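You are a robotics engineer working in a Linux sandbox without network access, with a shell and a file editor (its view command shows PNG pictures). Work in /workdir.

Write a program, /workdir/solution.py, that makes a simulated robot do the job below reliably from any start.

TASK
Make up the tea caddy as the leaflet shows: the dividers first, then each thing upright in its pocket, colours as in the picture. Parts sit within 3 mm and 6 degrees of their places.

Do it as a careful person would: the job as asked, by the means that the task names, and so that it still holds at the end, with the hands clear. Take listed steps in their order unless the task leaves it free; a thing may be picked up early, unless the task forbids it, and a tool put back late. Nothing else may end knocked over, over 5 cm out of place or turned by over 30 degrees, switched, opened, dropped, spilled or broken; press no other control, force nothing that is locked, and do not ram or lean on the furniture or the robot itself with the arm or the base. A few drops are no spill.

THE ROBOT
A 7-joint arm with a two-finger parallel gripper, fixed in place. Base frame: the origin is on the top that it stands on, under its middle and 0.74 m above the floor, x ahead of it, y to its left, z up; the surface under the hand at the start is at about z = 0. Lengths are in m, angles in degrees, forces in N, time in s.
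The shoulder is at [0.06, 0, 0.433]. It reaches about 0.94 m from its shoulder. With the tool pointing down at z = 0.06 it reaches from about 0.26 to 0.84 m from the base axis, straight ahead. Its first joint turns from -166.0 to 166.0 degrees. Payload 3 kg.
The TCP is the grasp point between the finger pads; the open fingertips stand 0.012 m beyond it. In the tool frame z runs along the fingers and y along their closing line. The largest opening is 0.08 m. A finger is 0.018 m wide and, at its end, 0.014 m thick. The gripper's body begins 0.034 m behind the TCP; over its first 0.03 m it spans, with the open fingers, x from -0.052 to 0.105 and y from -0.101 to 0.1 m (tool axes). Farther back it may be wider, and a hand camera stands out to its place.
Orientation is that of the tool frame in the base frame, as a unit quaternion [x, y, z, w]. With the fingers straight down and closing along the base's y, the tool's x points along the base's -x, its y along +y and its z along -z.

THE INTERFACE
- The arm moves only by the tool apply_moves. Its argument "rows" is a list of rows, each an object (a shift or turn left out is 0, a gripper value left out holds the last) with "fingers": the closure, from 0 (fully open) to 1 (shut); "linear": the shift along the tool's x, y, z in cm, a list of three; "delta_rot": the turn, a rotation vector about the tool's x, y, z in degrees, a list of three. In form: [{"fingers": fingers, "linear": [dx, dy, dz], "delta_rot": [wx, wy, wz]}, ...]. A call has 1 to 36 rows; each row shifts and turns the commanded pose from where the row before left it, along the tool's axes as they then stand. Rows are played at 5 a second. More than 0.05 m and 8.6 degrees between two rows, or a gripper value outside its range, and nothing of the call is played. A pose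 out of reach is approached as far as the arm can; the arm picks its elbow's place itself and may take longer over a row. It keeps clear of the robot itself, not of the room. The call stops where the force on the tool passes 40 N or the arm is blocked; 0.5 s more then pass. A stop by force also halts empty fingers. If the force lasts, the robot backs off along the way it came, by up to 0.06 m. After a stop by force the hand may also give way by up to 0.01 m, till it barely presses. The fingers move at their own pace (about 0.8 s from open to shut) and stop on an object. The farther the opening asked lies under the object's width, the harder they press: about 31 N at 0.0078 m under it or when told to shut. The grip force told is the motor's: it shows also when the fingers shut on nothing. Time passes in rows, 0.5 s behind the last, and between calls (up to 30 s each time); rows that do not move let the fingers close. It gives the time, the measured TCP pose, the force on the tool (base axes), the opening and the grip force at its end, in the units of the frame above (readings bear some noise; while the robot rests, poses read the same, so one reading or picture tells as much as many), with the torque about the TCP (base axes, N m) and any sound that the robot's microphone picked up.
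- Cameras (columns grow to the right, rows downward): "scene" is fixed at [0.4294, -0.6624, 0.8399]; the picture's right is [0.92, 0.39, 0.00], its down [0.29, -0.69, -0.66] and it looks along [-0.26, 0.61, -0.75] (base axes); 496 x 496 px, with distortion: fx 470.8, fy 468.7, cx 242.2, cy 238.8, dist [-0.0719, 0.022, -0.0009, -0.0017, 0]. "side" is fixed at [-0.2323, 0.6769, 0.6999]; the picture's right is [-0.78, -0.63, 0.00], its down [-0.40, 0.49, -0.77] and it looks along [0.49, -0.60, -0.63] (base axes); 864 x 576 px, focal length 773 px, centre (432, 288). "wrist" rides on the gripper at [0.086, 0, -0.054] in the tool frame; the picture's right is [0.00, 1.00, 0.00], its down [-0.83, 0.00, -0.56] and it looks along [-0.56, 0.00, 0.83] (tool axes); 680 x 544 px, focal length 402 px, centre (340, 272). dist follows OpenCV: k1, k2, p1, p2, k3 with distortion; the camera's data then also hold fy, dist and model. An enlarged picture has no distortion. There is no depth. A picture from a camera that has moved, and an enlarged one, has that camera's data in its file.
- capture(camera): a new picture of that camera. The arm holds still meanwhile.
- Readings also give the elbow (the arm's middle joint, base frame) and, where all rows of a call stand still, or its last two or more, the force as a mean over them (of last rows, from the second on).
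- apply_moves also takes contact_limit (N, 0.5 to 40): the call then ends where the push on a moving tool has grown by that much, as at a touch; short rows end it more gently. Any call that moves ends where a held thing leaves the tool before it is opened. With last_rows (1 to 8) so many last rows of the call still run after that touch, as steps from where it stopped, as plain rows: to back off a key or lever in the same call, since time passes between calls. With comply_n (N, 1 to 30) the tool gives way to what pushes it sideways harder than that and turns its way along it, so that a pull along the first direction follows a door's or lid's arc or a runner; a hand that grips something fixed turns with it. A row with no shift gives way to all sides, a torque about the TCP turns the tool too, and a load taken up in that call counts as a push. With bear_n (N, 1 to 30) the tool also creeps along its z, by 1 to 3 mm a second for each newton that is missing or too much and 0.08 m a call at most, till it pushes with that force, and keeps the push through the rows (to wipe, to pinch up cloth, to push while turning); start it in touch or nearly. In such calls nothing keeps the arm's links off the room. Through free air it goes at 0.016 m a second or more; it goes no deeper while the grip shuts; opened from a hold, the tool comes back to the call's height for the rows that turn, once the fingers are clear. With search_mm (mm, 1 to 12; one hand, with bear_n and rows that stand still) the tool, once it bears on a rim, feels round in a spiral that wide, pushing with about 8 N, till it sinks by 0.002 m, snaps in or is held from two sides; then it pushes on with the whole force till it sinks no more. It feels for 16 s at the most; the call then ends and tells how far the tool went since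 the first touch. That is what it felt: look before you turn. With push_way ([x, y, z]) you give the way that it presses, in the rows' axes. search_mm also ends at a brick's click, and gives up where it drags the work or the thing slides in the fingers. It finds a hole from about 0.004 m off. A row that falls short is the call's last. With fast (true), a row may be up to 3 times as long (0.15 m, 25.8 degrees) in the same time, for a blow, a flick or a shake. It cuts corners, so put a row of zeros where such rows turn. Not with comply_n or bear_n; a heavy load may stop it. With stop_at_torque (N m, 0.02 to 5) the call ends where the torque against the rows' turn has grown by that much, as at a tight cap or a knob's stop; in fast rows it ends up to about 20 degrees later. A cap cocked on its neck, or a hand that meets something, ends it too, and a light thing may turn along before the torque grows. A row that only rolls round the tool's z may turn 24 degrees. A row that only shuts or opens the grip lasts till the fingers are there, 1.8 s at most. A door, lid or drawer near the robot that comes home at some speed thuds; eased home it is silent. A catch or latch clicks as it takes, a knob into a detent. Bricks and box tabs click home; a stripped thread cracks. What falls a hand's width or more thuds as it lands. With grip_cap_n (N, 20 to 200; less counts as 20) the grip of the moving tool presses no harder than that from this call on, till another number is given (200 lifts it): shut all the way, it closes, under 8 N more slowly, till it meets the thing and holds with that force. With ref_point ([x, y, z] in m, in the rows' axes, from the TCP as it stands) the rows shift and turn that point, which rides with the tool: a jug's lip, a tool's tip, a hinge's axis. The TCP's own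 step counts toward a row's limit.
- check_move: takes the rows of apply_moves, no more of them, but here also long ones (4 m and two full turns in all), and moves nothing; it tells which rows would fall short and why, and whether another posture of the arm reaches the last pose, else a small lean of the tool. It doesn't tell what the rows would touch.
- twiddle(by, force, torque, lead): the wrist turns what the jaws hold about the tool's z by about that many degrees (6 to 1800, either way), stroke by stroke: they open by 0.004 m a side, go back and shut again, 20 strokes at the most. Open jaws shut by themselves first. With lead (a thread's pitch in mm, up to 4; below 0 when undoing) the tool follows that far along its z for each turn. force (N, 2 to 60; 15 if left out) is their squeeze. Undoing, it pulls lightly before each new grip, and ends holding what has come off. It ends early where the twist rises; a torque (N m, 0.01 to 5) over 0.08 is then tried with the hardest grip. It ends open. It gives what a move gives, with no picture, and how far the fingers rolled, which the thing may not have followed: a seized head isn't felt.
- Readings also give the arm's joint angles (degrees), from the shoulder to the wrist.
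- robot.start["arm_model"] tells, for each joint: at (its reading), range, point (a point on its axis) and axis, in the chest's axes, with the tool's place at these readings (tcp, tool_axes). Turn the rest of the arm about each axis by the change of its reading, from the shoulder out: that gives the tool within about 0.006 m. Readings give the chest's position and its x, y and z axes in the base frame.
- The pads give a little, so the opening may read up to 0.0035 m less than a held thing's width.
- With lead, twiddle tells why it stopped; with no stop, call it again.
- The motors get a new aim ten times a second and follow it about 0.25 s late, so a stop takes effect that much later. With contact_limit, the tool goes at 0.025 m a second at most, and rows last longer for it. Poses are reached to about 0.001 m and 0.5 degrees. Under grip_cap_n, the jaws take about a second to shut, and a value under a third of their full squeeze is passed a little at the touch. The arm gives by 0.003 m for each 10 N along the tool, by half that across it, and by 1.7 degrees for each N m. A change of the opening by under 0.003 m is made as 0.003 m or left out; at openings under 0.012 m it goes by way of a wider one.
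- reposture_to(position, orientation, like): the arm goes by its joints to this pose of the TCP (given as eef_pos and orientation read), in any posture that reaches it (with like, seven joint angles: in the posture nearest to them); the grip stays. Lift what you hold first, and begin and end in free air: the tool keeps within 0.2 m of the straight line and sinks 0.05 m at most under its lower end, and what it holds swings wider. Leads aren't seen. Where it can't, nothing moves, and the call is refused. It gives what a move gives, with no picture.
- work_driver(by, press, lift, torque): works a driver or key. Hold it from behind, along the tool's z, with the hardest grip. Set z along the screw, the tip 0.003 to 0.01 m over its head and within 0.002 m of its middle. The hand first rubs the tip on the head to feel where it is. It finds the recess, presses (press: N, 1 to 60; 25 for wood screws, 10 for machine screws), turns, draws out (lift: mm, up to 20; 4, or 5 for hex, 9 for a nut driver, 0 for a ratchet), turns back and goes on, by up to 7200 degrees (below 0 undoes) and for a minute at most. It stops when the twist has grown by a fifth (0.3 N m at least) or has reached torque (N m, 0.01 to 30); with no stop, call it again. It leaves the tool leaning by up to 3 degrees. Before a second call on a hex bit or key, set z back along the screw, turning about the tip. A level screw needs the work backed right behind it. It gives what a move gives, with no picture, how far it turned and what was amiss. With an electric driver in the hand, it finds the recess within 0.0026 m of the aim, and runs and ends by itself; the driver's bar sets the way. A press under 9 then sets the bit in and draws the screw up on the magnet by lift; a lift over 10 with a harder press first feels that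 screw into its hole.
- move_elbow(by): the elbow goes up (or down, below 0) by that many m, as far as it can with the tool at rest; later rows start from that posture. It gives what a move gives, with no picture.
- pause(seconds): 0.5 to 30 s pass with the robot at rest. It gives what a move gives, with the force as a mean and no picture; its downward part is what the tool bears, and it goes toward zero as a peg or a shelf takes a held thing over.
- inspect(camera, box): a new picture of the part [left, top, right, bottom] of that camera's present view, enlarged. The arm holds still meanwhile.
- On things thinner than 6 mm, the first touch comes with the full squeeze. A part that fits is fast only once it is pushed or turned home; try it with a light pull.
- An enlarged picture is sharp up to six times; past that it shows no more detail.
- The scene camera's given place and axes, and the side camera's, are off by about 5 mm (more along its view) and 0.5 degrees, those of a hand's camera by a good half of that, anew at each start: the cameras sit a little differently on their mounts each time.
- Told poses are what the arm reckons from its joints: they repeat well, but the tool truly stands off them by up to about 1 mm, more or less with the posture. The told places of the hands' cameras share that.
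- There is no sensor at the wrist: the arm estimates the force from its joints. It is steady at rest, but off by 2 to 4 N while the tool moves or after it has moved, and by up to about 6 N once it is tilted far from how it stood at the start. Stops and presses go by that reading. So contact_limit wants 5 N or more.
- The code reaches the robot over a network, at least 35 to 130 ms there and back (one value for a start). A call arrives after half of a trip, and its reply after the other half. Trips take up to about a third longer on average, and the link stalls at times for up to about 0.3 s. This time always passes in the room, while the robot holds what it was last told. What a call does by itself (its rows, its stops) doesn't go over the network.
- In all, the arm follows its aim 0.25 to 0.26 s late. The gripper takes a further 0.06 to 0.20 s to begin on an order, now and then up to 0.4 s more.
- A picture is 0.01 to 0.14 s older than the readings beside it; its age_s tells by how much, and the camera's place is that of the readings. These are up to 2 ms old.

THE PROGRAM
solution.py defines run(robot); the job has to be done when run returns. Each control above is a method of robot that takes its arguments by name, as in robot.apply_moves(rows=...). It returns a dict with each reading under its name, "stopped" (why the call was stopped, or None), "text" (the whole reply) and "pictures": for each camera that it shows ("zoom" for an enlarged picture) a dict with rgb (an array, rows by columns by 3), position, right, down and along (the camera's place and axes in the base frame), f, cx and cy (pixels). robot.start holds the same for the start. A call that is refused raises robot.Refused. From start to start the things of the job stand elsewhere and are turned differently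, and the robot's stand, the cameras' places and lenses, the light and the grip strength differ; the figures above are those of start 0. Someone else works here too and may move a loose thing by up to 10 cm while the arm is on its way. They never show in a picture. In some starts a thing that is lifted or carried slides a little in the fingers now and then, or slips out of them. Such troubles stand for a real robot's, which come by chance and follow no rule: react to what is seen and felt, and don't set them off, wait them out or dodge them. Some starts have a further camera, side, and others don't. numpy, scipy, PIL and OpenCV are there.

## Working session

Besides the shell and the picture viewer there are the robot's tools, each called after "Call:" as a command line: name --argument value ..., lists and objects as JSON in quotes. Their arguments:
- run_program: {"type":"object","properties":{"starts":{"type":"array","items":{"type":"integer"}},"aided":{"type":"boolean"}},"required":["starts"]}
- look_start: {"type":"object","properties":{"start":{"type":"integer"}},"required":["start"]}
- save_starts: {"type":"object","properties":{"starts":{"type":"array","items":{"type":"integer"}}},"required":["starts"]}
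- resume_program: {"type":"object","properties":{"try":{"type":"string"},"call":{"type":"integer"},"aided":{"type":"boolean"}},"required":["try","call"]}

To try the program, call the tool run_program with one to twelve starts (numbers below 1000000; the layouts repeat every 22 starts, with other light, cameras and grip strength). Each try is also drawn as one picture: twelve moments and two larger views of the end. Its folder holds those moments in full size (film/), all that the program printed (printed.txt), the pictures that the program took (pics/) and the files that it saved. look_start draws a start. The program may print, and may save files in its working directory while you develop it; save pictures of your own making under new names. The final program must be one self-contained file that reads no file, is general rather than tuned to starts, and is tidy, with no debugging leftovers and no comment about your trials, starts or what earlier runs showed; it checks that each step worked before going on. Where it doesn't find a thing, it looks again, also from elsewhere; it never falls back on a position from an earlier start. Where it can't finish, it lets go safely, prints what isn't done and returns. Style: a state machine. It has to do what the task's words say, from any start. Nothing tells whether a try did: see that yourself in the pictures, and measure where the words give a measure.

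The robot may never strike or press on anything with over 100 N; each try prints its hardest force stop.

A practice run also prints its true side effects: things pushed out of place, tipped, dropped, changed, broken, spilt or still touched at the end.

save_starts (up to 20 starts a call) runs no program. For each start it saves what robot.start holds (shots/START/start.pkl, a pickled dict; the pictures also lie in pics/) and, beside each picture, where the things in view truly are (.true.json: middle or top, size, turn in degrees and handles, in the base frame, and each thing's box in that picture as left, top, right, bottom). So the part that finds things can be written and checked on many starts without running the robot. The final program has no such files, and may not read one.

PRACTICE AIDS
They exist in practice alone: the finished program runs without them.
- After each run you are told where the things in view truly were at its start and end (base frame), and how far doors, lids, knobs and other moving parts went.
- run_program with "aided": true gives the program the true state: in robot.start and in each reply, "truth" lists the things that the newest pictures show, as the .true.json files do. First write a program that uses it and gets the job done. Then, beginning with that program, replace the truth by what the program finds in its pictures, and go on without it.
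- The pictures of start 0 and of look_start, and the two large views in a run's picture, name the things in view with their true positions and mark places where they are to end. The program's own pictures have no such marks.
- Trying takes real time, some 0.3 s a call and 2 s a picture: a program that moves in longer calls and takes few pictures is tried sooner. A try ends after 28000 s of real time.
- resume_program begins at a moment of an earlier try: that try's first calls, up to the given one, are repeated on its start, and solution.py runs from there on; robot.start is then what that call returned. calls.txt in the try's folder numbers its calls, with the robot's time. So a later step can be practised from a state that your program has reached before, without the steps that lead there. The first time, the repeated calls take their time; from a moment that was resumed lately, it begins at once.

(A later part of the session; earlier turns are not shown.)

```bash
cd /workdir; cat tleaf.py; cat replay.py
```

```text
import sys, glob, pickle, os
from replay import *
import lib
def credits(views, thing, t, drift=5):
    others = t.around(thing)
    def allowed(view, spots):
        reach = np.hypot(*spots.T); return (reach > 0.12) & (reach < 0.9)
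    found = detect(views, [], t.model(thing), *thing.stances[0], others, allowed, 0.2, drift)
    found = sorted([(c, max(g, key=lambda s: s.support * s.length).pose) for c, g in found if g], key=lambda e: -e[0])
    return found
def unique_runs():
    seen = {}
    for r in sorted(glob.glob('runs/0*_start*')):
        if int(r[5:8]) >= 20 and len(glob.glob(r + '/pics/*_wrist.png')) >= 8: seen[int(r.split('start')[1])] = r
    return seen
def main(part, parts=2):
    out = {}
    for n, r in sorted(unique_runs().items())[part::parts]:
        views = views_of(r, 1, 5); t = Table()
        c = credits(views, t.caddy, t)
        t.discover(t.caddy, views, 0.3, drift=5)
        l = credits(views, t.leaflet, t)
        f = lambda e: '%.2f (%d %d %d)' % (e[0], e[1][0, 3] * 1000, e[1][1, 3] * 1000, yaw_of(e[1]))
        rival = lambda L: [e for e in L if distance(e[1], L[0][1])[0] > 0.025][:1]
        print(n, n % 22, 'caddy', *map(f, c[:1]), '| leaf', *map(f, l[:1] + rival(l)), flush=True)
# views from the saved pictures of any run
import glob, json, numpy as np
from PIL import Image
from lib import *
np.set_printoptions(precision=2, suppress=True, linewidth=200)
def views_of(run, first=1, last=None, gap=0.08, mount=None):
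    out, casts = [], []
    for f in sorted(glob.glob(run + '/pics/*_wrist.png'))[first:last]:
        p = json.load(open(f[:-3] + 'json')); p['rgb'] = np.array(Image.open(f).convert('RGB'))
        axes = np.column_stack([p['right'], p['down'], p['along']])
        tool = frame(p['position'], Rotation.from_matrix(axes).as_matrix()) @ inverse(MOUNT)
        v = View(p, tool, gap, MOUNT if mount is None else mount); casts.append(v.cast()); v.image *= USUAL_CAST / np.mean(casts, 0); v.file = f
        out.append(v)
    return out
def survey(views):
    t = Table(); c = t.caddy; vs = views[:4]
    for th in (c, t.leaflet): print(th.name, t.discover(th, vs, SURE_CREDIT, drift=5), None if th.pose is None else (th.pose[:3,3]*1000, yaw_of(th.pose)))
    vs = views[:7]
    mount = t.refine([c], vs, MOUNT, 4); print('mount', nudge_between(MOUNT, mount) * np.array([1000] * 3 + [57.3] * 3))
    t.discover(t.tub, vs, 0.1)
    found = [c] + [p for p in t.by_size if t.discover(p, vs, SURE_CREDIT)]
    mount = t.refine(found, vs, mount, 1.5); print('mount', nudge_between(MOUNT, mount) * np.array([1000] * 3 + [57.3] * 3))
    for th in found:
        if not th.facing_known: t.note_facing(th, vs)
    for th in t.things: print('  ', th.name, None if th.pose is None else th.pose[:3, 3] * 1000, '' if th.pose is None else '%.1f' % yaw_of(th.pose), 'facing %.1f' % th.facing if th.shape.gaps else '')
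    for v in views: v.mount = mount
    return t, mount
```

```bash
cd /workdir; cp -r src old/src_v12; cat src/40_detect.py; sed -n 1,130p src/20_shapes.py
```

```text
# --------------------------------------------------------------- detection

TRAY = 4 * MM


class Features:
    """What a search needs of a view: colours, straight lines and the directions of edges."""

    def __init__(self, view):
        self.view, self.masks = view, {}
        self.hsv = cv2.cvtColor(cv2.GaussianBlur(view.image, (0, 0), 0.8), cv2.COLOR_RGB2HSV)
        self.free = np.ones(self.hsv.shape[:2], np.uint8)
        for solid in placed(view.tool, finger_solids(view.gap, 2 * MM)):
            corners = view.project(moved(solid.pose, lattice(*[(-h, h) for h in solid.half])))[0]
            cv2.fillConvexPoly(self.free, cv2.convexHull(corners.astype(np.int32)), 0)
        self.free[[0, -1]] = self.free[:, [0, -1]] = 0

    @cached_property
    def grain(self):
        """Per pixel, a number whose angle is twice the gradient's and whose size nears 1 on a clear edge."""
        smooth = cv2.GaussianBlur(vivid(self.view.image), (0, 0), 0.8)
        slope = (cv2.Sobel(smooth, -1, 1, 0) + 1j * cv2.Sobel(smooth, -1, 0, 1)) / 8
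        doubled = (slope ** 2).sum(2)
        doubled /= np.abs(doubled) + (0.08 * (cv2.blur(smooth.mean(2), (5, 5)) + 18)) ** 2
        return ndimage.gaussian_filter(doubled, 0.7) * self.free

    @cached_property
    def segments(self):
        shades = (16 * np.sqrt(vivid(self.view.image).clip(0, 250))).astype(np.uint8)
        found = [cv2.createLineSegmentDetector().detect(shades[..., channel].copy())[0] for channel in (0, 2)]
        return np.vstack([np.empty((0, 2, 2))] + [ends.reshape(-1, 2, 2) for ends in found if ends is not None])

    def mask(self, colour):
        if colour not in self.masks:
            self.masks[colour] = colour.matches(self.hsv) * self.free
        return self.masks[colour]

    def ground(self, pixels, height):
        """Where the rays of these pixels meet a level plane."""
        camera = self.view.camera
        rays = (pixels - self.view.centre) / self.view.focal @ camera[:3, :2].T + camera[:3, 2]
        return camera[:2, 3] + rays[..., :2] * (camera[2, 3] - height) / np.maximum(-rays[..., 2:], 0.05)

    def guesses(self, shape, colour, foot):
        """Rows of x, y and yaw that put a side of the shape on a line, or its round top on its colour."""
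        if not shape.sides:
            rows, columns = np.nonzero(self.mask(colour)[::2, ::2])
            return np.c_[self.ground(2.0 * np.c_[columns, rows], foot + shape.size[2]), np.zeros(len(rows))]
        out = []
        for side in shape.sides:
            span, ends = side[1] - side[0], self.ground(self.segments, foot + side[0, 2])
            ends = np.vstack([ends, ends[:, ::-1]])
            run, length = ends[:, 1] - ends[:, 0], np.linalg.norm(span)
            spare = length - np.linalg.norm(run, axis=1)
            slides = np.arange(-length / 2, length / 2, max(2.5 * MM, length / 80))
            fitting = (spare > -0.15 * length) & (spare < 0.75 * length) & (length > 0.01)
            which, slide = np.nonzero((np.abs(slides) < np.abs(spare)[:, None] / 2 + 4 * MM) & fitting[:, None])
            yaws = np.degrees(np.arctan2(run[which, 1], run[which, 0]) - np.arctan2(span[1], span[0]))
            middles = ends[which].mean(1) + unit(run[which]) * slides[slide, None]
            out.append(np.c_[middles - (turn(2, yaws) @ side.mean(0))[:, :2], yaws])
        return np.vstack(out)

    def pixels(self, guesses, points):
        """Where a shape's points show for each guess, as complex numbers."""
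        yaws, (x, y, z) = np.radians(guesses[:, 2]), points.T
        terms = np.c_[guesses[:, :2], np.cos(yaws), np.sin(yaws), np.ones(len(yaws))].astype(np.float32)
        back, none = inverse(self.view.camera)[:3], np.zeros(len(points))
        one = none + 1
        world = np.array([[one, none, none, none], [none, one, none, none], [x, y, none, none],
                          [-y, x, none, none], [none, none, z, one]])
        across, down, depth = terms @ np.einsum("ij,tjp->itp", back, world).astype(np.float32)
        return (across + 1j * down) * (self.view.focal / np.maximum(depth, 1e-3)) + complex(*self.view.centre)

    def index(self, pixels):
        width, height = self.view.size
        return (pixels.imag + 0.5).clip(0, height - 1).astype(int), (pixels.real + 0.5).clip(0, width - 1).astype(int)

    def coloured(self, guesses, points, colour):
        """For each guess, the share of these points that have the colour."""
        index = self.index(self.pixels(guesses, points))
        return self.mask(colour)[index].sum(1) / np.maximum(self.free[index].sum(1), 0.5 * len(points))

    def candidates(self, shape, colour, foot, allowed, count=4):
        """The poses, among the allowed, at which the picture looks most like the shape."""
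        guesses = self.guesses(shape, colour, foot)
        points, tangents = shape.edges["point"] + foot * Z, shape.edges["tangent"]
        score = self.coloured(guesses, shape.skin + foot * Z, colour)
        upper = (shape.edges["normals"][..., 2].max(1) > 0.3) | shape.edges["outline"]
        for axis, least in enumerate((0.55, 0.12)):
            guesses, score = guesses[score > least], score[score > least]
            group = np.flatnonzero(upper & (np.abs(tangents[:, axis]) > 0.45))
            group = group[::max(1, len(group) // 14)]
            pixels = self.pixels(guesses, points[group])
            along = np.conj(self.pixels(guesses, points[group] + 2 * MM * tangents[group]) - pixels)
            index = self.index(pixels)
            match = -(self.grain[index] * along ** 2).real / (np.abs(along) ** 2 + 1e-6)
            score *= 0.1 + np.maximum(match.sum(1), 0) / np.maximum(self.free[index].sum(1), 0.6 * len(group))
        order = np.argsort(-score)[:5000]
        guesses, out = guesses[order[(score[order] > 0.05) & allowed(self.view, guesses[order, :2])]], []
        while len(guesses) and len(out) < count:
            out.append(flat(*guesses[0, :2], foot, guesses[0, 2]))
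            guesses = guesses[np.linalg.norm(guesses[:, :2] - guesses[0, :2], axis=1) > 0.012]
        return out


def credit(sighting, shape, colour, others):
    """How much a sighting speaks for the thing being there; below 0 it speaks against it."""
    features, skin = sighting.view.features, moved(sighting.pose, shape.skin)
    index = features.index(features.pixels(np.zeros((1, 3)), skin))
    shown = features.free[index] * ~hidden(sighting.view.camera[:3, 3], skin, others)
    share = (features.mask(colour)[index] * shown).sum() / max(shown.sum(), 1)
    weight = min(1, 5 * sighting.length / (shape.edges["length"] @ shape.edges["trust"]), 2 * shown.mean())
    return (sighting.support * min(1, share / 0.85) - 0.35) * weight


def facing_by_gaps(sighting, shape, others):
    """Above 0 if the shape's gaps show where the sighting has them, below 0 if they show on the other side."""
    view, axis, total = sighting.view, shape.gap_axis, 0.0
    for gap in shape.gaps:
        strip = gap + np.array([-1, 0, 1])[:, None, None] * SLOT_WIDTH * MM * axis
        spots = moved(sighting.pose, np.vstack([strip, strip * (1 - 2 * axis)]))
        if view.sees(spots.reshape(-1, 3), placed(sighting.pose, shape.solids) + others).all():
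            colours = vivid(view.sample(view.project(spots)[0])).mean(1).reshape(2, 3, 3)
            here, opposite = np.linalg.norm(np.diff(colours, axis=1), axis=2).min(1)
            total += (here - opposite) / (colours.mean() + 18)
    return total


def facing_by_prints(sighting, shape, others):
    """Above 0 if the shape's lettering shows where the sighting has it, below 0 if it shows at the other end."""
    view, total = sighting.view, 0.0
    for rows in shape.prints:
        spots = moved(sighting.pose, [rows, rows * (1, 1, -1) + shape.size * Z])
        outward = sighting.pose[:3, :3] @ unit(rows.mean((0, 1)) * (1, 1, 0))
        faced = outward @ unit(view.camera[:3, 3] - spots.mean((0, 1, 2))) > 0.35
        if faced and view.sees(spots.reshape(-1, 3), others).all():
            colours = np.array([view.sample(pixels) for pixels in view.project(spots)[0]])
            paleness = (colours.min(3) + 8) / (colours.max(3) + 8)
            here, opposite = (paleness - np.median(paleness, 2, keepdims=True)).std((1, 2))
            total += (here - opposite) / (here + opposite + 0.01)
    return total


def detect(views, witnesses, model, outline, stance, others, allowed, tilt, drift):
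    """The places where the views may show a thing in a stance, each as its credit and its sightings.

    The witnesses are further views that only confirm.  The tilt is how many degrees it may be out of its
    stance, and the drift how many mm the views may disagree by.
    """
    found, shape, colour = [], model.shape, model.colour
    for view in views:
        for spot in view.features.candidates(outline, colour, TRAY / 2, allowed):
            if any(distance(spot @ stance, group[0].pose)[0] < (drift + 3) * MM for _, group in found):
                continue
            first = fit(view, model, spot @ stance, doubt(2, 2, tilt, 2), others)
            if credit(first, shape, colour, others) > 0 and allowed(view, (first.pose @ inverse(stance))[None, :2, 3]):
                group = [first] + [fit(other, model, first.pose, doubt(drift, 2, tilt, 1), others)
                                   for other in views + witnesses if other is not view]
                credits = np.array([credit(sighting, shape, colour, others) for sighting in group])
                found.append((credits.sum(), list(compress(group, credits > 0))))
    return found


# ------------------------------------------------------------------ shapes

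class Colour(NamedTuple):
    hue: float
    spread: float
    least_saturation: float
    most_saturation: float = 1.0

    def matches(self, hsv):
        return ((np.abs(wrapped(hsv[..., 0] - self.hue)) <= self.spread)
                & (hsv[..., 1] >= self.least_saturation) & (hsv[..., 1] <= self.most_saturation))


RED, YELLOW, GOLD = Colour(3, 14, 0.3), Colour(47, 13, 0.35), Colour(41, 13, 0.25)
GREEN, TEAL, BLUE, PURPLE = Colour(116, 25, 0.2), Colour(168, 22, 0.18), Colour(220, 13, 0.25), Colour(290, 35, 0.07)
BROWN, BAMBOO, WHITE, ANY = Colour(23, 15, 0.1), Colour(40, 10.5, 0.17), Colour(0, 180, 0, 0.35), Colour(0, 180, 0)
CLOTH = Colour(150, 30, 0.2)

EDGE = np.dtype([("point", float, 3), ("tangent", float, 3), ("normals", float, (2, 3)), ("colour", float, 4),
                 ("length", float), ("bevel", float), ("trust", float), ("concave", bool), ("outline", bool)])
CREASE_TRUST = 0.35


def rectangle(length, width):
    return np.array([(-1, -1), (1, -1), (1, 1), (-1, 1)]) * (length / 2, width / 2)


def placed_edges(pose, edges):
    edges["point"] = moved(pose, edges["point"])
    edges["tangent"], edges["normals"] = edges["tangent"] @ pose[:3, :3].T, edges["normals"] @ pose[:3, :3].T
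    return edges


class Shape:
    """The edges and the bulk of a thing, given in mm from the middle of its foot.

    It looks the same after a turn by its period; a round thing's period is 0.
    Its gaps are spots on an off-centre slot or notch, which tell how it faces;
    its prints are rows of spots on lettering, which tell which end is its top.
    It is tinted if the thing's colour shows up to its edges.
    """

    def __init__(self, size, period, bevel=0.0, face=None, tinted=True):
        self.size, self.period, self.bevel, self.tinted = np.array(size) * MM, period, bevel * MM, tinted
        self.corners = np.c_[rectangle(*size[:2]), np.zeros(4)] * MM
        upper = self.corners + (face or size[2]) * MM * Z
        self.sides = [upper[:2], upper[1:3]] if period else []
        self.edges = np.zeros(0, EDGE)
        self.barrels, self.solids = [], []
        self.gaps, self.gap_axis, self.prints = [], X, []
        self.stances = [(self, frame())]

    def add(self, points, tangents, first, second, length, trust=1.0, concave=False):
        """Points on an edge, with the outward normals of the two faces that meet there."""
        edges = np.zeros(len(points), EDGE)
        edges["point"], edges["tangent"], edges["length"] = points * MM, tangents, length * MM
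        edges["normals"][:, 0], edges["normals"][:, 1] = first, second
        edges["bevel"], edges["trust"], edges["concave"] = 0 if concave else self.bevel, trust, concave
        self.edges = np.r_[self.edges, edges]
        return self

    def line(self, start, end, first, second, step=4.0, concave=False):
        span = np.subtract(end, start)
        length = np.linalg.norm(span)
        count = max(3, round(length / step))
        shares = np.linspace(0, 1, count + 2)[1:-1]
        return self.add(start + np.outer(shares, span), span / length, first, second, length / count, 1.0, concave)

    def prism(self, corners, low, high, axes=np.eye(3), hollow=False):
        """A polygon, counterclockwise in the first two axes, drawn out along the third as a body or a cavity."""
        corners, way = np.asarray(corners, float), -1 if hollow else 1
        runs = unit(np.roll(corners, -1, 0) - corners)
        normals = way * runs[:, ::-1] * (1, -1) @ axes[:2]
        for index, corner in enumerate(corners @ axes[:2]):
            following = corners[(index + 1) % len(corners)] @ axes[:2]
            for level, side in ((high, 1), (low, -1)):
                self.line(corner + level * axes[2], following + level * axes[2], normals[index], side * axes[2])
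            self.line(corner + low * axes[2], corner + high * axes[2], normals[index - 1], normals[index],
                      concave=normals[index - 1] @ (following - corner) > 0)
        return self

    def ring(self, diameter, z, x=0.0, top=True, hollow=False, trust=1.0):
        count = round(np.pi * diameter / 3.5)
        turns = turn(2, np.arange(count) * 360 / count)
        return self.add(turns @ X * diameter / 2 + (x, 0, z), turns @ Y, turns @ (-X if hollow else X),
                        Z if top else -Z, np.pi * diameter / count, trust)

    def rounded(self, bevel):
        """Sets the radius of the edges that are added from here on."""
        self.bevel = bevel * MM
        return self

    def bulk(self, low, high):
        low, high = np.minimum(low, high) * MM, np.maximum(low, high) * MM
        self.solids.append(Solid(frame((low + high) / 2), (high - low) / 2))
        return self

    def box(self, length, width, foot, top):
        return self.prism(rectangle(length, width), foot, top).bulk((-length / 2, -width / 2, foot),
                                                                    (length / 2, width / 2, top))

    def barrel(self, diameter, foot, top, trust=1.0, taper=0.0):
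        """A cylinder whose diameter shrinks by the taper toward its foot."""
        heights = np.arange(foot + 3, top - 2, 4)
        radii = (diameter - taper * (top - heights) / (top - foot)) / 2
        self.barrels += [(radius * MM, height * MM, trust) for radius, height in zip(radii, heights)]
        half = np.array([diameter - taper / 2, diameter - taper / 2, top - foot]) / 2 * MM
        self.solids.append(Solid(frame((0, 0, (foot + top) / 2 * MM)), half, round=True))
        return self

    def walls(self, outer, inner, floor, top):
        """The bulk of an open box."""
        for side in (-0.5, 0.5):
            self.bulk((side * inner[0], -outer[1] / 2, 0), (side * outer[0], outer[1] / 2, top))
            self.bulk((-outer[0] / 2, side * inner[1], 0), (outer[0] / 2, side * outer[1], top))
        return self.bulk((-outer[0] / 2, -outer[1] / 2, 0), (outer[0] / 2, outer[1] / 2, floor))

    def heights(self, pose):
        """How high the corners of a box around it are, at a pose."""
        return moved(pose, np.vstack([self.corners, self.corners + self.size * Z]))[:, 2]

    def rested(self, rotation):
        """The pose in which it is so turned and touches a level surface, with its middle over the origin."""
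        middle = rotation @ (self.size * Z / 2)
        return frame((-middle[0], -middle[1], -self.heights(frame(rotation=rotation)).min()), rotation)

    def may_lie(self, tilt, spin=0, sink=0.0):
        """Adds a stance that it may fall into, with a shape that shows how it then looks from above.

        On a rounded edge it rests lower than a box would, by the sink.
```

```bash
cd /workdir; sed -n 245,297p src/20_shapes.py; cat src/30_vision.py
```

```text
def block_shape():
    shape = Shape((109.6, 48, 34), 180, bevel=0.2).box(109.6, 48, 0, 34)
    for x in (-HOLE_PITCH, 0, HOLE_PITCH):
        shape.ring(32.2, 34, x, hollow=True)
    return shape


def carton_shape():
    shape = Shape((31, 48, 64), 180, bevel=0.4).box(31, 48, 0, 64).may_lie(90).may_lie(90, 90)
    for yaw, out, across in ((0, 15.5, 16), (90, 24, 10), (180, 15.5, 16), (270, 24, 10)):
        rows = lattice([out], np.arange(-across, across + 1), range(48, 56)).reshape(-1, 8, 3)
        shape.prints.append(moved(flat(0, 0, 0, yaw), rows * MM))
    return shape


def leaflet_shape():
    """A board that leans back by 30 degrees from its foot, on a stand."""
    corners = np.array([(-210, 0, 4), (210, 0, 4), (210, 150, 264), (-210, 150, 264)])
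    shape, front = Shape((420, 195, 265), 360), turn(0, 60) @ Z
    for start, end in zip(corners, np.roll(corners, -1, 0)):
        outward = np.cross(unit(end - start), front)
        shape.line(start, end, unit(outward + 9 * front), unit(outward - 9 * front), 12)
    shape.sides = [corners[:2] * MM, corners[2:] * MM]
    shape.solids.append(Solid(frame((0, 0.101, 0.119), turn(0, 60)), (0.21, 0.15, 0.03)))
    return shape


def tub_shape():
    """The tub of cloths beside the trays; its colour shows only well inside the rim."""
    shape = Shape((258, 132, 63), 180, tinted=False).prism(rectangle(258, 132), 62, 63)
    shape.skin = lattice([-80, -30, 30, 80], [-25, 25], [40]) * MM
    return shape.bulk((-132, -69, 0), (132, 69, 63))


CADDY = caddy_shape()
LONG_DIVIDER = divider_shape(257, notches_over=(-SLOT_X, SLOT_X))
SHORT_DIVIDER = divider_shape(126, notches_under=(SLOT_Y,))
DIVIDERS = LONG_DIVIDER, SHORT_DIVIDER
BLOCK = block_shape()
POD = (Shape((34, 34, 32), 0, tinted=False).ring(33.7, 32).ring(26.4, 0, top=False)
       .barrel(30.8, 0, 30.5, trust=0.5).barrel(33.7, 30.5, 32).may_lie(90).may_lie(180))
CARTON = carton_shape()
POT = (Shape((108, 58, 40), 180, bevel=0.5).prism(rectangle(108, 57.8), 0, 40)
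       .prism(rectangle(100, 50), 26, 40, hollow=True).walls((108, 58), (100, 50), 26, 40))
LID = (Shape((108, 58, 28), 180, bevel=0.5, face=11).box(108, 58, LID_PLUG, 11)
       .ring(15.8, 28, trust=0.5).barrel(17.8, 11, 27, trust=0.5))
CUP = (Shape((57, 57, 62), 0, bevel=0.5).ring(57, 62).ring(50.8, 62, hollow=True).barrel(57, 0, 61.5, taper=2)
       .rounded(6).ring(55, 0, top=False).may_lie(90).may_lie(42, sink=3.5))
LEAFLET = leaflet_shape()
TUB = tub_shape()


# ------------------------------------------------------------ edge fitting

MOUNT = frame(CAMERA_AT, turn(1, -34.2) @ turn(2, 90))
PADS = frame(FINGERTIP / 2 * Z)
CHROMA_GAIN = 2.0
FAINT_EDGE = 0.08
SURPRISE = 0.005
FEWEST_POINTS = 8
USUAL_CAST = np.array([1.04, 1.02, 0.94])


def finger_solids(gap, margin=0.0):
    """The fingers in the tool frame: each has a straight tip and a slanting shank."""
    solids = []
    for side in (-1, 1):
        solids.append(Solid(frame((0, side * (gap + FINGER_THICKNESS) / 2, 0.003)),
                            np.array([0.009, 0.007, 0.009]) + margin))
        solids.append(Solid(frame((0, side * (gap / 2 + 0.0135), -0.021), turn(0, side * 23)),
                            np.array([0.0105, 0.0075, 0.019]) + margin))
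    return solids


def vivid(rgb):
    return CHROMA_GAIN * rgb - (CHROMA_GAIN - 1) * rgb.mean(-1, keepdims=True)


def hidden(eye, points, solids):
    """Which points have one of the solids between them and the eye."""
    blocked = np.zeros(len(points), bool)
    if not (len(points) and solids):
        return blocked
    axis = unit(points.mean(0) - eye)
    cone = np.arccos(np.clip((unit(points - eye) @ axis).min(), -1, 1))
    middles = np.array([solid.pose[:3, 3] for solid in solids]) - eye
    sizes = np.linalg.norm([solid.half for solid in solids], axis=1) / np.linalg.norm(middles, axis=1)
    near = np.arccos(np.clip(unit(middles) @ axis, -1, 1)) < cone + np.where(sizes < 1, np.arcsin(sizes.clip(0, 1)), 4)
    for solid in compress(solids, near):
        back = inverse(solid.pose)
        start = moved(back, eye)
        ray = moved(back, points) - start
        ray[np.abs(ray) < 1e-9] = 1e-9
        half = np.maximum(np.asarray(solid.half) - 0.8 * MM, 0.2 * MM)
        low, high = (-half - start) / ray, (half - start) / ray
        enter, leave = np.minimum(low, high).max(1), np.maximum(low, high).min(1)
        if solid.round:
            square = (ray[:, :2] ** 2).sum(1)
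            middle = -(ray[:, :2] @ start[:2]) / square
            reach = np.sqrt(np.maximum(middle ** 2 - (start[:2] @ start[:2] - half[0] ** 2) / square, 0))
            enter, leave = np.maximum(enter, middle - reach), np.minimum(leave, middle + reach)
        blocked |= (enter < leave) & (enter < 1) & (leave > 0)
    return blocked


class View:
    """A picture of the hand camera, with the tool pose that it was taken from."""

    def __init__(self, picture, tool, gap, mount):
        self.image = np.ascontiguousarray(picture["rgb"]).astype(np.float32)
        self.focal = picture["f"]
        self.centre = np.array([picture["cx"], picture["cy"]]) - 0.5
        self.size = np.array(self.image.shape[1::-1])
        self.tool, self.gap, self.mount = tool, gap, mount
        self.load = []

    @property
    def camera(self):
        return self.tool @ self.mount

    @cached_property
    def features(self):
        return Features(self)

    def project(self, points):
        """Pixels and depths."""
        local = moved(inverse(self.camera), points)
        depth = np.maximum(local[..., 2], 1e-3)
        return self.focal * local[..., :2] / depth[..., None] + self.centre, depth

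    def sample(self, pixels):
        return cv2.remap(self.image, pixels.astype(np.float32), None, cv2.INTER_LINEAR, None, cv2.BORDER_REPLICATE)

    def cast(self):
        """The tint of the picture, as the white shanks of the fingers show it."""
        spots = lattice([0.0105], [-0.003, 0, 0.003], [-0.005, 0, 0.005, 0.01])
        shanks = placed(self.tool, finger_solids(self.gap)[1::2])
        colour = self.sample(self.project(np.array([moved(shank.pose, spots) for shank in shanks]))[0]).mean((0, 1)) + 1
        return colour / colour.mean()

    def sees(self, points, solids=(), margin=1.5 * MM):
        pixels, depth = self.project(points)
        seen = ((pixels > 3) & (pixels < self.size - 4)).all(1) & (depth > 0.02)
        fingers = placed(self.tool, finger_solids(self.gap, margin))
        seen[seen] = ~hidden(self.camera[:3, 3], points[seen], fingers + self.load + list(solids))
        return seen


class Trace:
    """The picture across each edge point of a model that a view should show, and where it has edges.

    An edge is worth more if it is clear and has the thing's colour on its inner side only.
    """

    STEP = 0.5

    def __init__(self, view, model, pose, others, reach):
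        camera = view.camera
        edges = model.edges_from(moved(inverse(pose), camera[:3, 3]))
        points = moved(pose, edges["point"])
        plane = np.cross(unit(points - camera[:3, 3]), edges["tangent"] @ pose[:3, :3].T)
        seen = view.sees(points, placed(pose, model.solids) + list(others)) & (np.linalg.norm(plane, axis=1) > 0.3)
        self.edges, self.points, self.count = edges[seen], points[seen], seen.sum()
        if self.count < FEWEST_POINTS:
            return
        outward = self.edges["normals"].sum(1) @ pose[:3, :3].T
        plane = plane[seen] * np.where((plane[seen] * outward).sum(1, keepdims=True) < 0, -1, 1)
        self.pixels, depth = view.project(self.points)
        across = plane @ camera[:3, :2]
        self.scale = view.focal / depth
        self.slope = plane / np.linalg.norm(across, axis=1, keepdims=True) * self.scale[:, None]
        self.weights = self.edges["length"] * self.edges["trust"]
        softness = 0.25 * MM + np.where(self.edges["outline"], 0, 0.5 * self.edges["bevel"])
        self.error = np.hypot(0.7, softness * self.scale)
        self.read(view, Colour(*self.edges["colour"].T[..., None]), unit(across), reach)

    def read(self, view, colour, across, reach):
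        """Finds the maxima of the contrast along the lines across the edge points, going outward."""
        millimetre = np.median(self.scale) * MM / self.STEP
        strip = 3 + int(0.8 * millimetre)
        span = int(np.clip(reach / MM * millimetre, 6, 240))
        offsets = np.arange(-span - strip - 2, span + strip + 3) * self.STEP
        line = self.pixels[:, None] + offsets[:, None] * across[:, None]
        along = (across[:, ::-1] * (1, -1) * (0.35 * self.edges["length"] * self.scale)[:, None])[:, None]
        profile = sum(view.sample(line + share * along) for share in np.linspace(-1, 1, 7)) / 7
        profile = ndimage.gaussian_filter1d(profile, 1.0, axis=1)
        step = np.linalg.norm(np.gradient(vivid(profile), axis=1), axis=2) * 2
        alike = ndimage.uniform_filter1d(colour.matches(cv2.cvtColor(profile, cv2.COLOR_RGB2HSV)) * 1.0, strip, axis=1)
        inner, outer = (np.roll(alike, side * (2 + strip // 2), axis=1) for side in (1, -1))
        outline = self.edges["outline"][:, None]
        fitting = 0.2 + 0.8 * np.where(outline, inner, np.maximum(inner, outer))
        merit = step * fitting * (1 - 0.6 * outer * outline)
        rank = merit / np.maximum(ndimage.maximum_filter1d(merit, 11 + 2 * int(millimetre), axis=1), 1e-6)
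        light = ndimage.uniform_filter1d(profile.mean(2), 9, axis=1)
        contrast = np.maximum(step - np.quantile(step, 0.3), 0) / (light + 14)
        left, right = np.roll(step, 1, axis=1), np.roll(step, -1, axis=1)
        top = (step >= left) & (step > right)
        fraction = np.where(top, 0.5 * (left - right) / np.minimum(left - 2 * step + right, -1e-6), 0)
        inside = np.abs(offsets) <= span * self.STEP
        self.places = (offsets + self.STEP * fraction)[:, inside]
        self.worth = (top * fitting * rank ** 1.5 * contrast ** 2 / (contrast ** 2 + FAINT_EDGE ** 2))[:, inside]

    def lever(self, pivot):
        """How the edge points move across their edges when they are shifted, or turned about a pivot."""
        return np.hstack([self.slope, np.cross(self.points - pivot, self.slope)])

    def match(self, shifts, width):
        """For each edge point shifted so, the place of the picture's edge that suits it best and how well it does."""
        merit = self.worth * np.exp(-0.5 * ((self.places - shifts[:, None]) / (width * self.error)[:, None]) ** 2)
        best = np.arange(self.count), merit.argmax(1)
        return self.places[best], merit[best]

    def shares(self, lever):
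        """Weights for the edge points under which the few that alone fix a way of moving count too."""
        lever = lever / self.error[:, None]
        normal = (lever.T * self.weights) @ lever
        leverage = self.weights * (lever * np.linalg.solve(normal + 0.01 * np.eye(6), lever.T).T).sum(1)
        return (self.weights / self.weights.sum() + leverage / leverage.sum()) / 2


def nudged(pose, six):
    """A pose shifted, and turned about its own origin, in the base axes."""
    return frame(pose[:3, 3] + six[:3], Rotation.from_rotvec(six[3:]).as_matrix() @ pose[:3, :3])


def nudge_between(start, end):
    return np.r_[end[:3, 3] - start[:3, 3], Rotation.from_matrix(end[:3, :3] @ start[:3, :3].T).as_rotvec()]


def between(start, end, share):
    return nudged(start, nudge_between(start, end) * share)


def doubt(shift, rise, tilt, spin):
    """The covariance of a nudge, from its spreads in mm and degrees."""
    return np.diag(np.r_[np.array([shift, shift, rise]) * MM, np.radians([tilt, tilt, spin])] ** 2)


@dataclass
class Sighting:
    """A pose fitted to one picture, with the normal equations of a further nudge."""
    view: View
    pose: np.ndarray
    normal: np.ndarray
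    moment: np.ndarray
    support: float
    length: float


def likely_nudges(trace, lever, root, shares):
    """Searches the three most doubtful ways that a shape may have moved for the best matches."""
    _, sizes, ways = np.linalg.svd(lever @ root * np.sqrt(shares)[:, None], full_matrices=False)
    steps = np.maximum(3.5 * sizes[:3], 1)
    steps = np.ceil(steps * min(1, np.cbrt(3e5 / trace.count / steps.prod()))).astype(int)
    axes = [np.linspace(-2.8, 2.8, 2 * count + 1) for count in steps]
    grid = lattice(*axes)
    nudges = grid @ ways[:3] @ root.T
    blur = max(0.8, 1.3 * (sizes[:3] / steps).max(), np.median(trace.error) / 2) / trace.STEP
    evidence = np.minimum(ndimage.gaussian_filter1d(trace.worth, blur, axis=1) * blur * 2.5, 1).astype(np.float32)
    middle = evidence.shape[1] // 2
    index = np.clip((nudges @ lever.T / trace.STEP + middle + 0.5).astype(int), 0, 2 * middle)
    score = evidence[np.arange(trace.count), index] @ shares - SURPRISE * (grid ** 2).sum(1)
    peaks = score == ndimage.maximum_filter(score.reshape([len(axis) for axis in axes]), 3).ravel()
    peaks &= score > score.max() - 0.15
    return nudges[peaks][np.argsort(-score[peaks])[:6]]


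def fit(view, model, guess, prior, others=()):
    """Fits a model to a picture, near a guess whose covariance is the prior."""
    root, stiffness, spread = np.linalg.cholesky(prior), np.linalg.inv(prior), np.sqrt(np.diag(prior))
    nothing = Sighting(view, guess, np.zeros((6, 6)), np.zeros(6), 0.0, 0.0)

    def settled(pose, widths):
        trace = Trace(view, model, pose, others, 2.5 * MM)
        if trace.count < FEWEST_POINTS:
            return nothing
        lever, back, change = trace.lever(pose[:3, 3]), nudge_between(pose, guess), np.zeros(6)
        for width in widths:
            places, found = trace.match(lever @ change, width)
            weighted = lever.T * found * trace.weights / (4 * MM) / trace.error ** 2
            normal, moment = weighted @ lever, weighted @ places
            change = np.linalg.solve(normal + stiffness, moment + stiffness @ back)
        found = trace.match(lever @ change, 1)[1]
        overall = found @ trace.shares(lever @ root)
        level_axes = np.delete(pose[:3, :3], np.abs(pose[2, :3]).argmax(), 1)
        fixing = trace.weights[:, None] * (unit(trace.slope) @ level_axes) ** 2
        support = (overall + ((found @ fixing + 4 * MM * overall) / (fixing.sum(0) + 4 * MM)).min()) / 2
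        return Sighting(view, nudged(pose, change), normal, moment - normal @ change, support, trace.weights.sum())

    def merit(sighting):
        change = nudge_between(guess, sighting.pose)
        return sighting.support - SURPRISE * change @ stiffness @ change

    reach = 3 * (spread[:3].max() + spread[3:].max() * model.shape.size.max() / 2) + MM
    wide = Trace(view, model, guess, others, reach)
    if wide.count < FEWEST_POINTS:
        return nothing
    lever = wide.lever(guess[:3, 3])
    starts = likely_nudges(wide, lever, root, wide.shares(lever @ root))
    best = max((settled(nudged(guess, start), (2.6, 2, 1.5, 1.2, 1)) for start in starts), key=merit)
    return settled(best.pose, (1.3, 1, 1))


def carried_along(origin, pose):
    """How a pose is nudged when it rides on a frame that is nudged about an origin."""
    out = np.eye(6)
    out[:3, 3:] = np.cross(np.eye(3), pose[:3, 3] - origin).T
    return out


def doubt_in_hand(tool, pose, spreads):
    """The covariance of a nudge of a held thing, from spreads in mm and degrees about the pads' axes."""
    change = carried_along((tool @ PADS)[:3, 3], pose) @ np.kron(np.diag([MM, np.radians(1)]), tool[:3, :3]) * spreads
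    return change @ change.T


def adjust(mount, sightings, poses, priors):
    """The camera's mount and the things' poses that agree best with the sightings of each thing."""
    views = list({id(s.view): s.view for group in sightings for s in group}.values())
    blocks = [doubt(3, 5, 0.35, 0.35)] + list(priors) + [doubt(0.4, 0.4, 0.05, 0.05)] * len(views)
    stiffness = linalg.block_diag(*map(np.linalg.inv, blocks))
    change, terms = np.zeros(len(stiffness)), []
    for index, (group, pose) in enumerate(zip(sightings, poses)):
        for seen in group:
            camera, link = seen.view.camera, np.zeros((6, len(change)))
            link[:, :6] = -carried_along(camera[:3, 3], pose) @ np.kron(np.eye(2), camera[:3, :3])
            link[:, 6 + 6 * index:][:, :6] = np.eye(6)
            link[:, 6 + 6 * (len(poses) + views.index(seen.view)):][:, :6] = -carried_along(camera[:3, 3], pose)
            terms.append((seen, link, nudge_between(pose, seen.pose)))
    for tolerance in (1e6, 1000, 300, 100, 50, 50):
        normal, moment = stiffness.copy(), np.zeros(len(change))
        for seen, link, offset in terms:
            miss = link @ change - offset
            trust = 1 / (1 + miss @ seen.normal @ miss / tolerance)
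            normal += trust * link.T @ seen.normal @ link
            moment += trust * link.T @ (seen.normal @ offset + seen.moment)
        change = np.linalg.solve(normal, moment)
    nudges = change.reshape(-1, 6)
    return mount @ twist(nudges[0]), [nudged(pose, six) for pose, six in zip(poses, nudges[1:])]
```

```bash
cd /workdir; ls runs/046_start421/pics runs/044_start421/pics | head -50; cat mont.py; head -30 runs/046_start421/printed.txt | cut -c1-200
```

```text
runs/044_start421/pics:
000_scene.json
000_scene.png
000_side.json
000_side.png
000_wrist.json
000_wrist.png
004_wrist.json
004_wrist.png
008_wrist.json
008_wrist.png
012_wrist.json
012_wrist.png
015_wrist.json
015_wrist.png
019_wrist.json
019_wrist.png
023_wrist.json
023_wrist.png
026_wrist.json
026_wrist.png
030_wrist.json
030_wrist.png
035_wrist.json
035_wrist.png
039_wrist.json
039_wrist.png
043_wrist.json
043_wrist.png
046_wrist.json
046_wrist.png
054_wrist.json
054_wrist.png
057_wrist.json
057_wrist.png
060_wrist.json
060_wrist.png
061_wrist.json
061_wrist.png
064_wrist.json
064_wrist.png
069_wrist.json
069_wrist.png
072_wrist.json
072_wrist.png
075_wrist.json
075_wrist.png
077_wrist.json
077_wrist.png
082_wrist.json
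import pickle,numpy as np,cv2
def mont(ss,cam,name,w,h,cols):
    ims=[]
    for s in ss:
        d=pickle.load(open(f'shots/{s}/start.pkl','rb'))
        im=cv2.resize(d['pictures'][cam]['rgb'][...,::-1],(w,h),interpolation=cv2.INTER_AREA).copy()
        cv2.putText(im,str(s),(5,25),0,0.9,(0,0,255),2); ims.append(im)
    while len(ims)%cols: ims.append(ims[0]*0)
    cv2.imwrite(name,np.vstack([np.hstack(ims[i:i+cols]) for i in range(0,len(ims),cols)]))
mont(range(12),'scene','v/sc0.png',480,480,4)
mont(list(range(12,24)),'scene','v/sc1.png',480,480,4)
mont(range(12),'side','v/sd0.png',640,426,3)
mont(range(12),'wrist','v/w0.png',480,384,4)
SURVEY  #0 t=0 cpu=0 
   mount [0. 0. 0. 0. 0. 0.]
   caddy [324.6  -1.7   5.4] -90.5 facing 0.0
   leaflet None  
   tub None  
   long divider None  
   left divider None  facing 0.0
   right divider None  facing 0.0
   pod block None  
   purple pod None  
   gold pod None  
   teal pod None  
   red carton None  
   yellow carton None  
   blue carton None  
   green carton None  
   sugar pot None  
   lid None  
   left cup None  
   right cup None  
RETIRE  #29 t=50 cpu=19 
Not in place: long divider, left divider, right divider, pod block, purple pod, gold pod, teal pod, red carton, yellow carton, blue carton, green carton, sugar pot, lid, left cup, right cup
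FINAL BAD long divider 314.9 mm 1 deg tilt 0; left divider 428.6 mm 91 deg tilt 0; right divider 312.7 mm 91 deg tilt 0; pod block 373.9 mm 1 deg tilt 0; purple pod 393.1 mm 0 deg tilt 0; gold pod 341
                                                                                                                                                                                                        
                                                                                                                                                                                                        

END calls 29 pics 9 t=50 cpu=19
```

```bash
cd /workdir; python3 - <<'EOF'
import glob,cv2,numpy as np
fs=sorted(glob.glob('runs/046_start421/pics/*_wrist.png'))
print(fs)
ims=[cv2.resize(cv2.imread(f),(450,360),interpolation=cv2.INTER_AREA) for f in fs[1:10]]
while len(ims)%3: ims.append(ims[0]*0)
cv2.imwrite('v/m.png',np.vstack([np.hstack(ims[i:i+3]) for i in range(0,len(ims),3)]))
EOF
sed -n 1,140p src/80_job.py
```

```text
['runs/046_start421/pics/000_wrist.png', 'runs/046_start421/pics/004_wrist.png', 'runs/046_start421/pics/008_wrist.png', 'runs/046_start421/pics/012_wrist.png', 'runs/046_start421/pics/015_wrist.png', 'runs/046_start421/pics/019_wrist.png', 'runs/046_start421/pics/023_wrist.png', 'runs/046_start421/pics/027_wrist.png', 'runs/046_start421/pics/031_wrist.png', 'runs/046_start421/pics/036_wrist.png']
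# ------------------------------------------------------------ the machine

UNSEEN, FAINTLY_SEEN, SEEN, WELL_SEEN, CLEARLY_BETTER = 0.22, 0.33, 0.42, 0.55, 0.1
JUST_GRASPED = (0.8, 0.7, 0.5, 0.4, 0.15, 0.5)
HELD_STEADY = (0.2, 0.3, 0.15, 0.3, 0.1, 0.3)
HELD_PIVOTED = (0.2, 0.5, 0.4, 0.5, 3.0, 0.5)
HELD_SLID = (1.0, 0.7, 3.5, 1.2, 3.0, 1.2)
HELD_SANK = (1.0, 0.7, 3.5, 1.2, 0.6, 1.2)
PIVOTS = (-36, -24, -12, 12, 24, 36)
ASKEW = 7
MOST_SETBACKS = 8
MOST_STEPS = 500
SURVEY_HEIGHT = 0.42
MOST_MISSES = 4
MOST_OPENINGS = 25
HOVER, PRESS, SPOT_DEPTH = 4 * MM, 2.2 * MM, 8 * MM
CIRCLES = MM * np.array([1.2, 1.8, 2.4, 3.0])


class State(Enum):
    SURVEY = auto()
    FIND = auto()
    CHOOSE = auto()
    APPROACH = auto()
    GRASP = auto()
    SLIDE = auto()
    CARRY = auto()
    ALIGN = auto()
    INSERT = auto()
    STAND_UP = auto()
    RELEASE = auto()
    INSPECT = auto()
    RETIRE = auto()
    DONE = auto()


@dataclass
class Transfer:
    """A part on its way to its place, or to a spot on the table."""
    part: Thing
    grip: Grip
    station: Station
    spot: np.ndarray = None
    spin: np.ndarray = None
    grasped: np.ndarray = None
    in_hand: np.ndarray = None
    misses: int = 0

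    @property
    def target(self):
        return self.part.holder.pose @ self.part.place if self.spot is None else self.spot

    @property
    def depth(self):
        return self.part.depth if self.spot is None else SPOT_DEPTH

    def tool_at(self, height):
        """The tool pose that holds the part so high over its target."""
        return shifted(self.target @ self.spin @ inverse(self.in_hand), height * Z)

    def foot_heights(self, tool):
        """How high over its target the corners of the part's foot are at a tool pose."""
        return moved(tool @ self.in_hand, self.part.shape.corners)[:, 2] - self.target[2, 3]

    def slide_since(self, in_hand):
        corners = self.part.shape.corners
        return np.linalg.norm(moved(self.in_hand, corners) - moved(in_hand, corners), axis=1).max()


def overviews(reach=0.44, height=0.62, azimuths=(-63, -21, 21, 63), yaw=0):
    return [looking_down(turn(2, azimuth) @ (reach, 0, height), azimuth + yaw, CAMERA_LEAN) for azimuth in azimuths]


def close_views(point, height, yaws):
    """Tool poses that look down on a point, with the camera turned in different ways."""
    azimuth = azimuth_of(point)
    camera = turn(2, azimuth) @ (max(np.hypot(*point[:2]), 0.34), 0, height)
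    return [looking_down(camera, azimuth + yaw, 25 if yaw else CAMERA_LEAN) for yaw in yaws]


def raised_views(tool):
    """Tool poses over this one at which a held part stays upright."""
    spot = tool[:3, 3] + max(0.36 / np.hypot(*tool[:2, 3]) - 1, 0) * tool[:3, 3] * (1, 1, 0)
    return [frame(spot + rise * Z, turn(2, yaw) @ tool[:3, :3]) for rise in (0.12, 0.24) for yaw in (0, 60, -60)]


def side_views(thing):
    """Tool poses that look aslant at the long sides of a thing, or at its ends if it lies on its side."""
    middle = moved(thing.pose, thing.shape.size * Z / 2) * (1, 1, 0)
    way = azimuth_of(thing.pose[:3, 2 if abs(thing.pose[2, 2]) < 0.5 else 1])
    return [looking_down(middle + turn(2, yaw) @ (-back, 0, height), yaw, lean)
            for back, height, lean in ((0.15, 0.24, 5), (0.09, 0.3, 22), (0.2, 0.32, 8)) for yaw in (way, way - 180)]


def corner_error(shape, pose, wanted):
    """How far sideways the foot of a thing is from where it should be, at worst."""
    corners = shape.corners * bool(shape.period)
    return np.linalg.norm((moved(pose, corners) - moved(wanted, corners))[:, :2], axis=1).max()


class Job:
    """The state machine: each state is a method that acts, checks the outcome and names the next state."""

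    def __init__(self, robot):
        self.arm, self.table = Arm(robot), Table()
        self.transfer = None
        self.slid = False

    def run(self):
        state = State.SURVEY
        for _ in range(MOST_STEPS):
            state = getattr(self, state.name.lower())()
            if state is State.DONE:
                return
        self.retire()

    # Looking

    @property
    def holding(self):
        return self.transfer is not None and self.transfer.in_hand is not None

    def swing(self, station):
        if not self.holding:
            return self.arm.swing(station, self.table.tall())
        shape = self.transfer.part.shape
        load = moved(self.transfer.in_hand, surface_points(shape.solids, 0.03))
        return self.arm.swing(station, self.table.tall(), load, 22 if shape is POT else 40)

    def views_from(self, poses):
        """Yields a view from each of the poses that the arm can get to."""
        for pose in poses:
            tall = self.table.tall()
            postures, costs = good_postures([pose], tall)
            clear = least_gap(tall + ROBOT, moved(pose, HAND_OUTLINE)).min() > 0.03
            if clear and len(costs) and self.swing(Station(pose, pose, postures, costs)):
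                yield self.look()

    def look(self, spreads=HELD_STEADY, free=True):
        """A new view; a held part is measured in it."""
```

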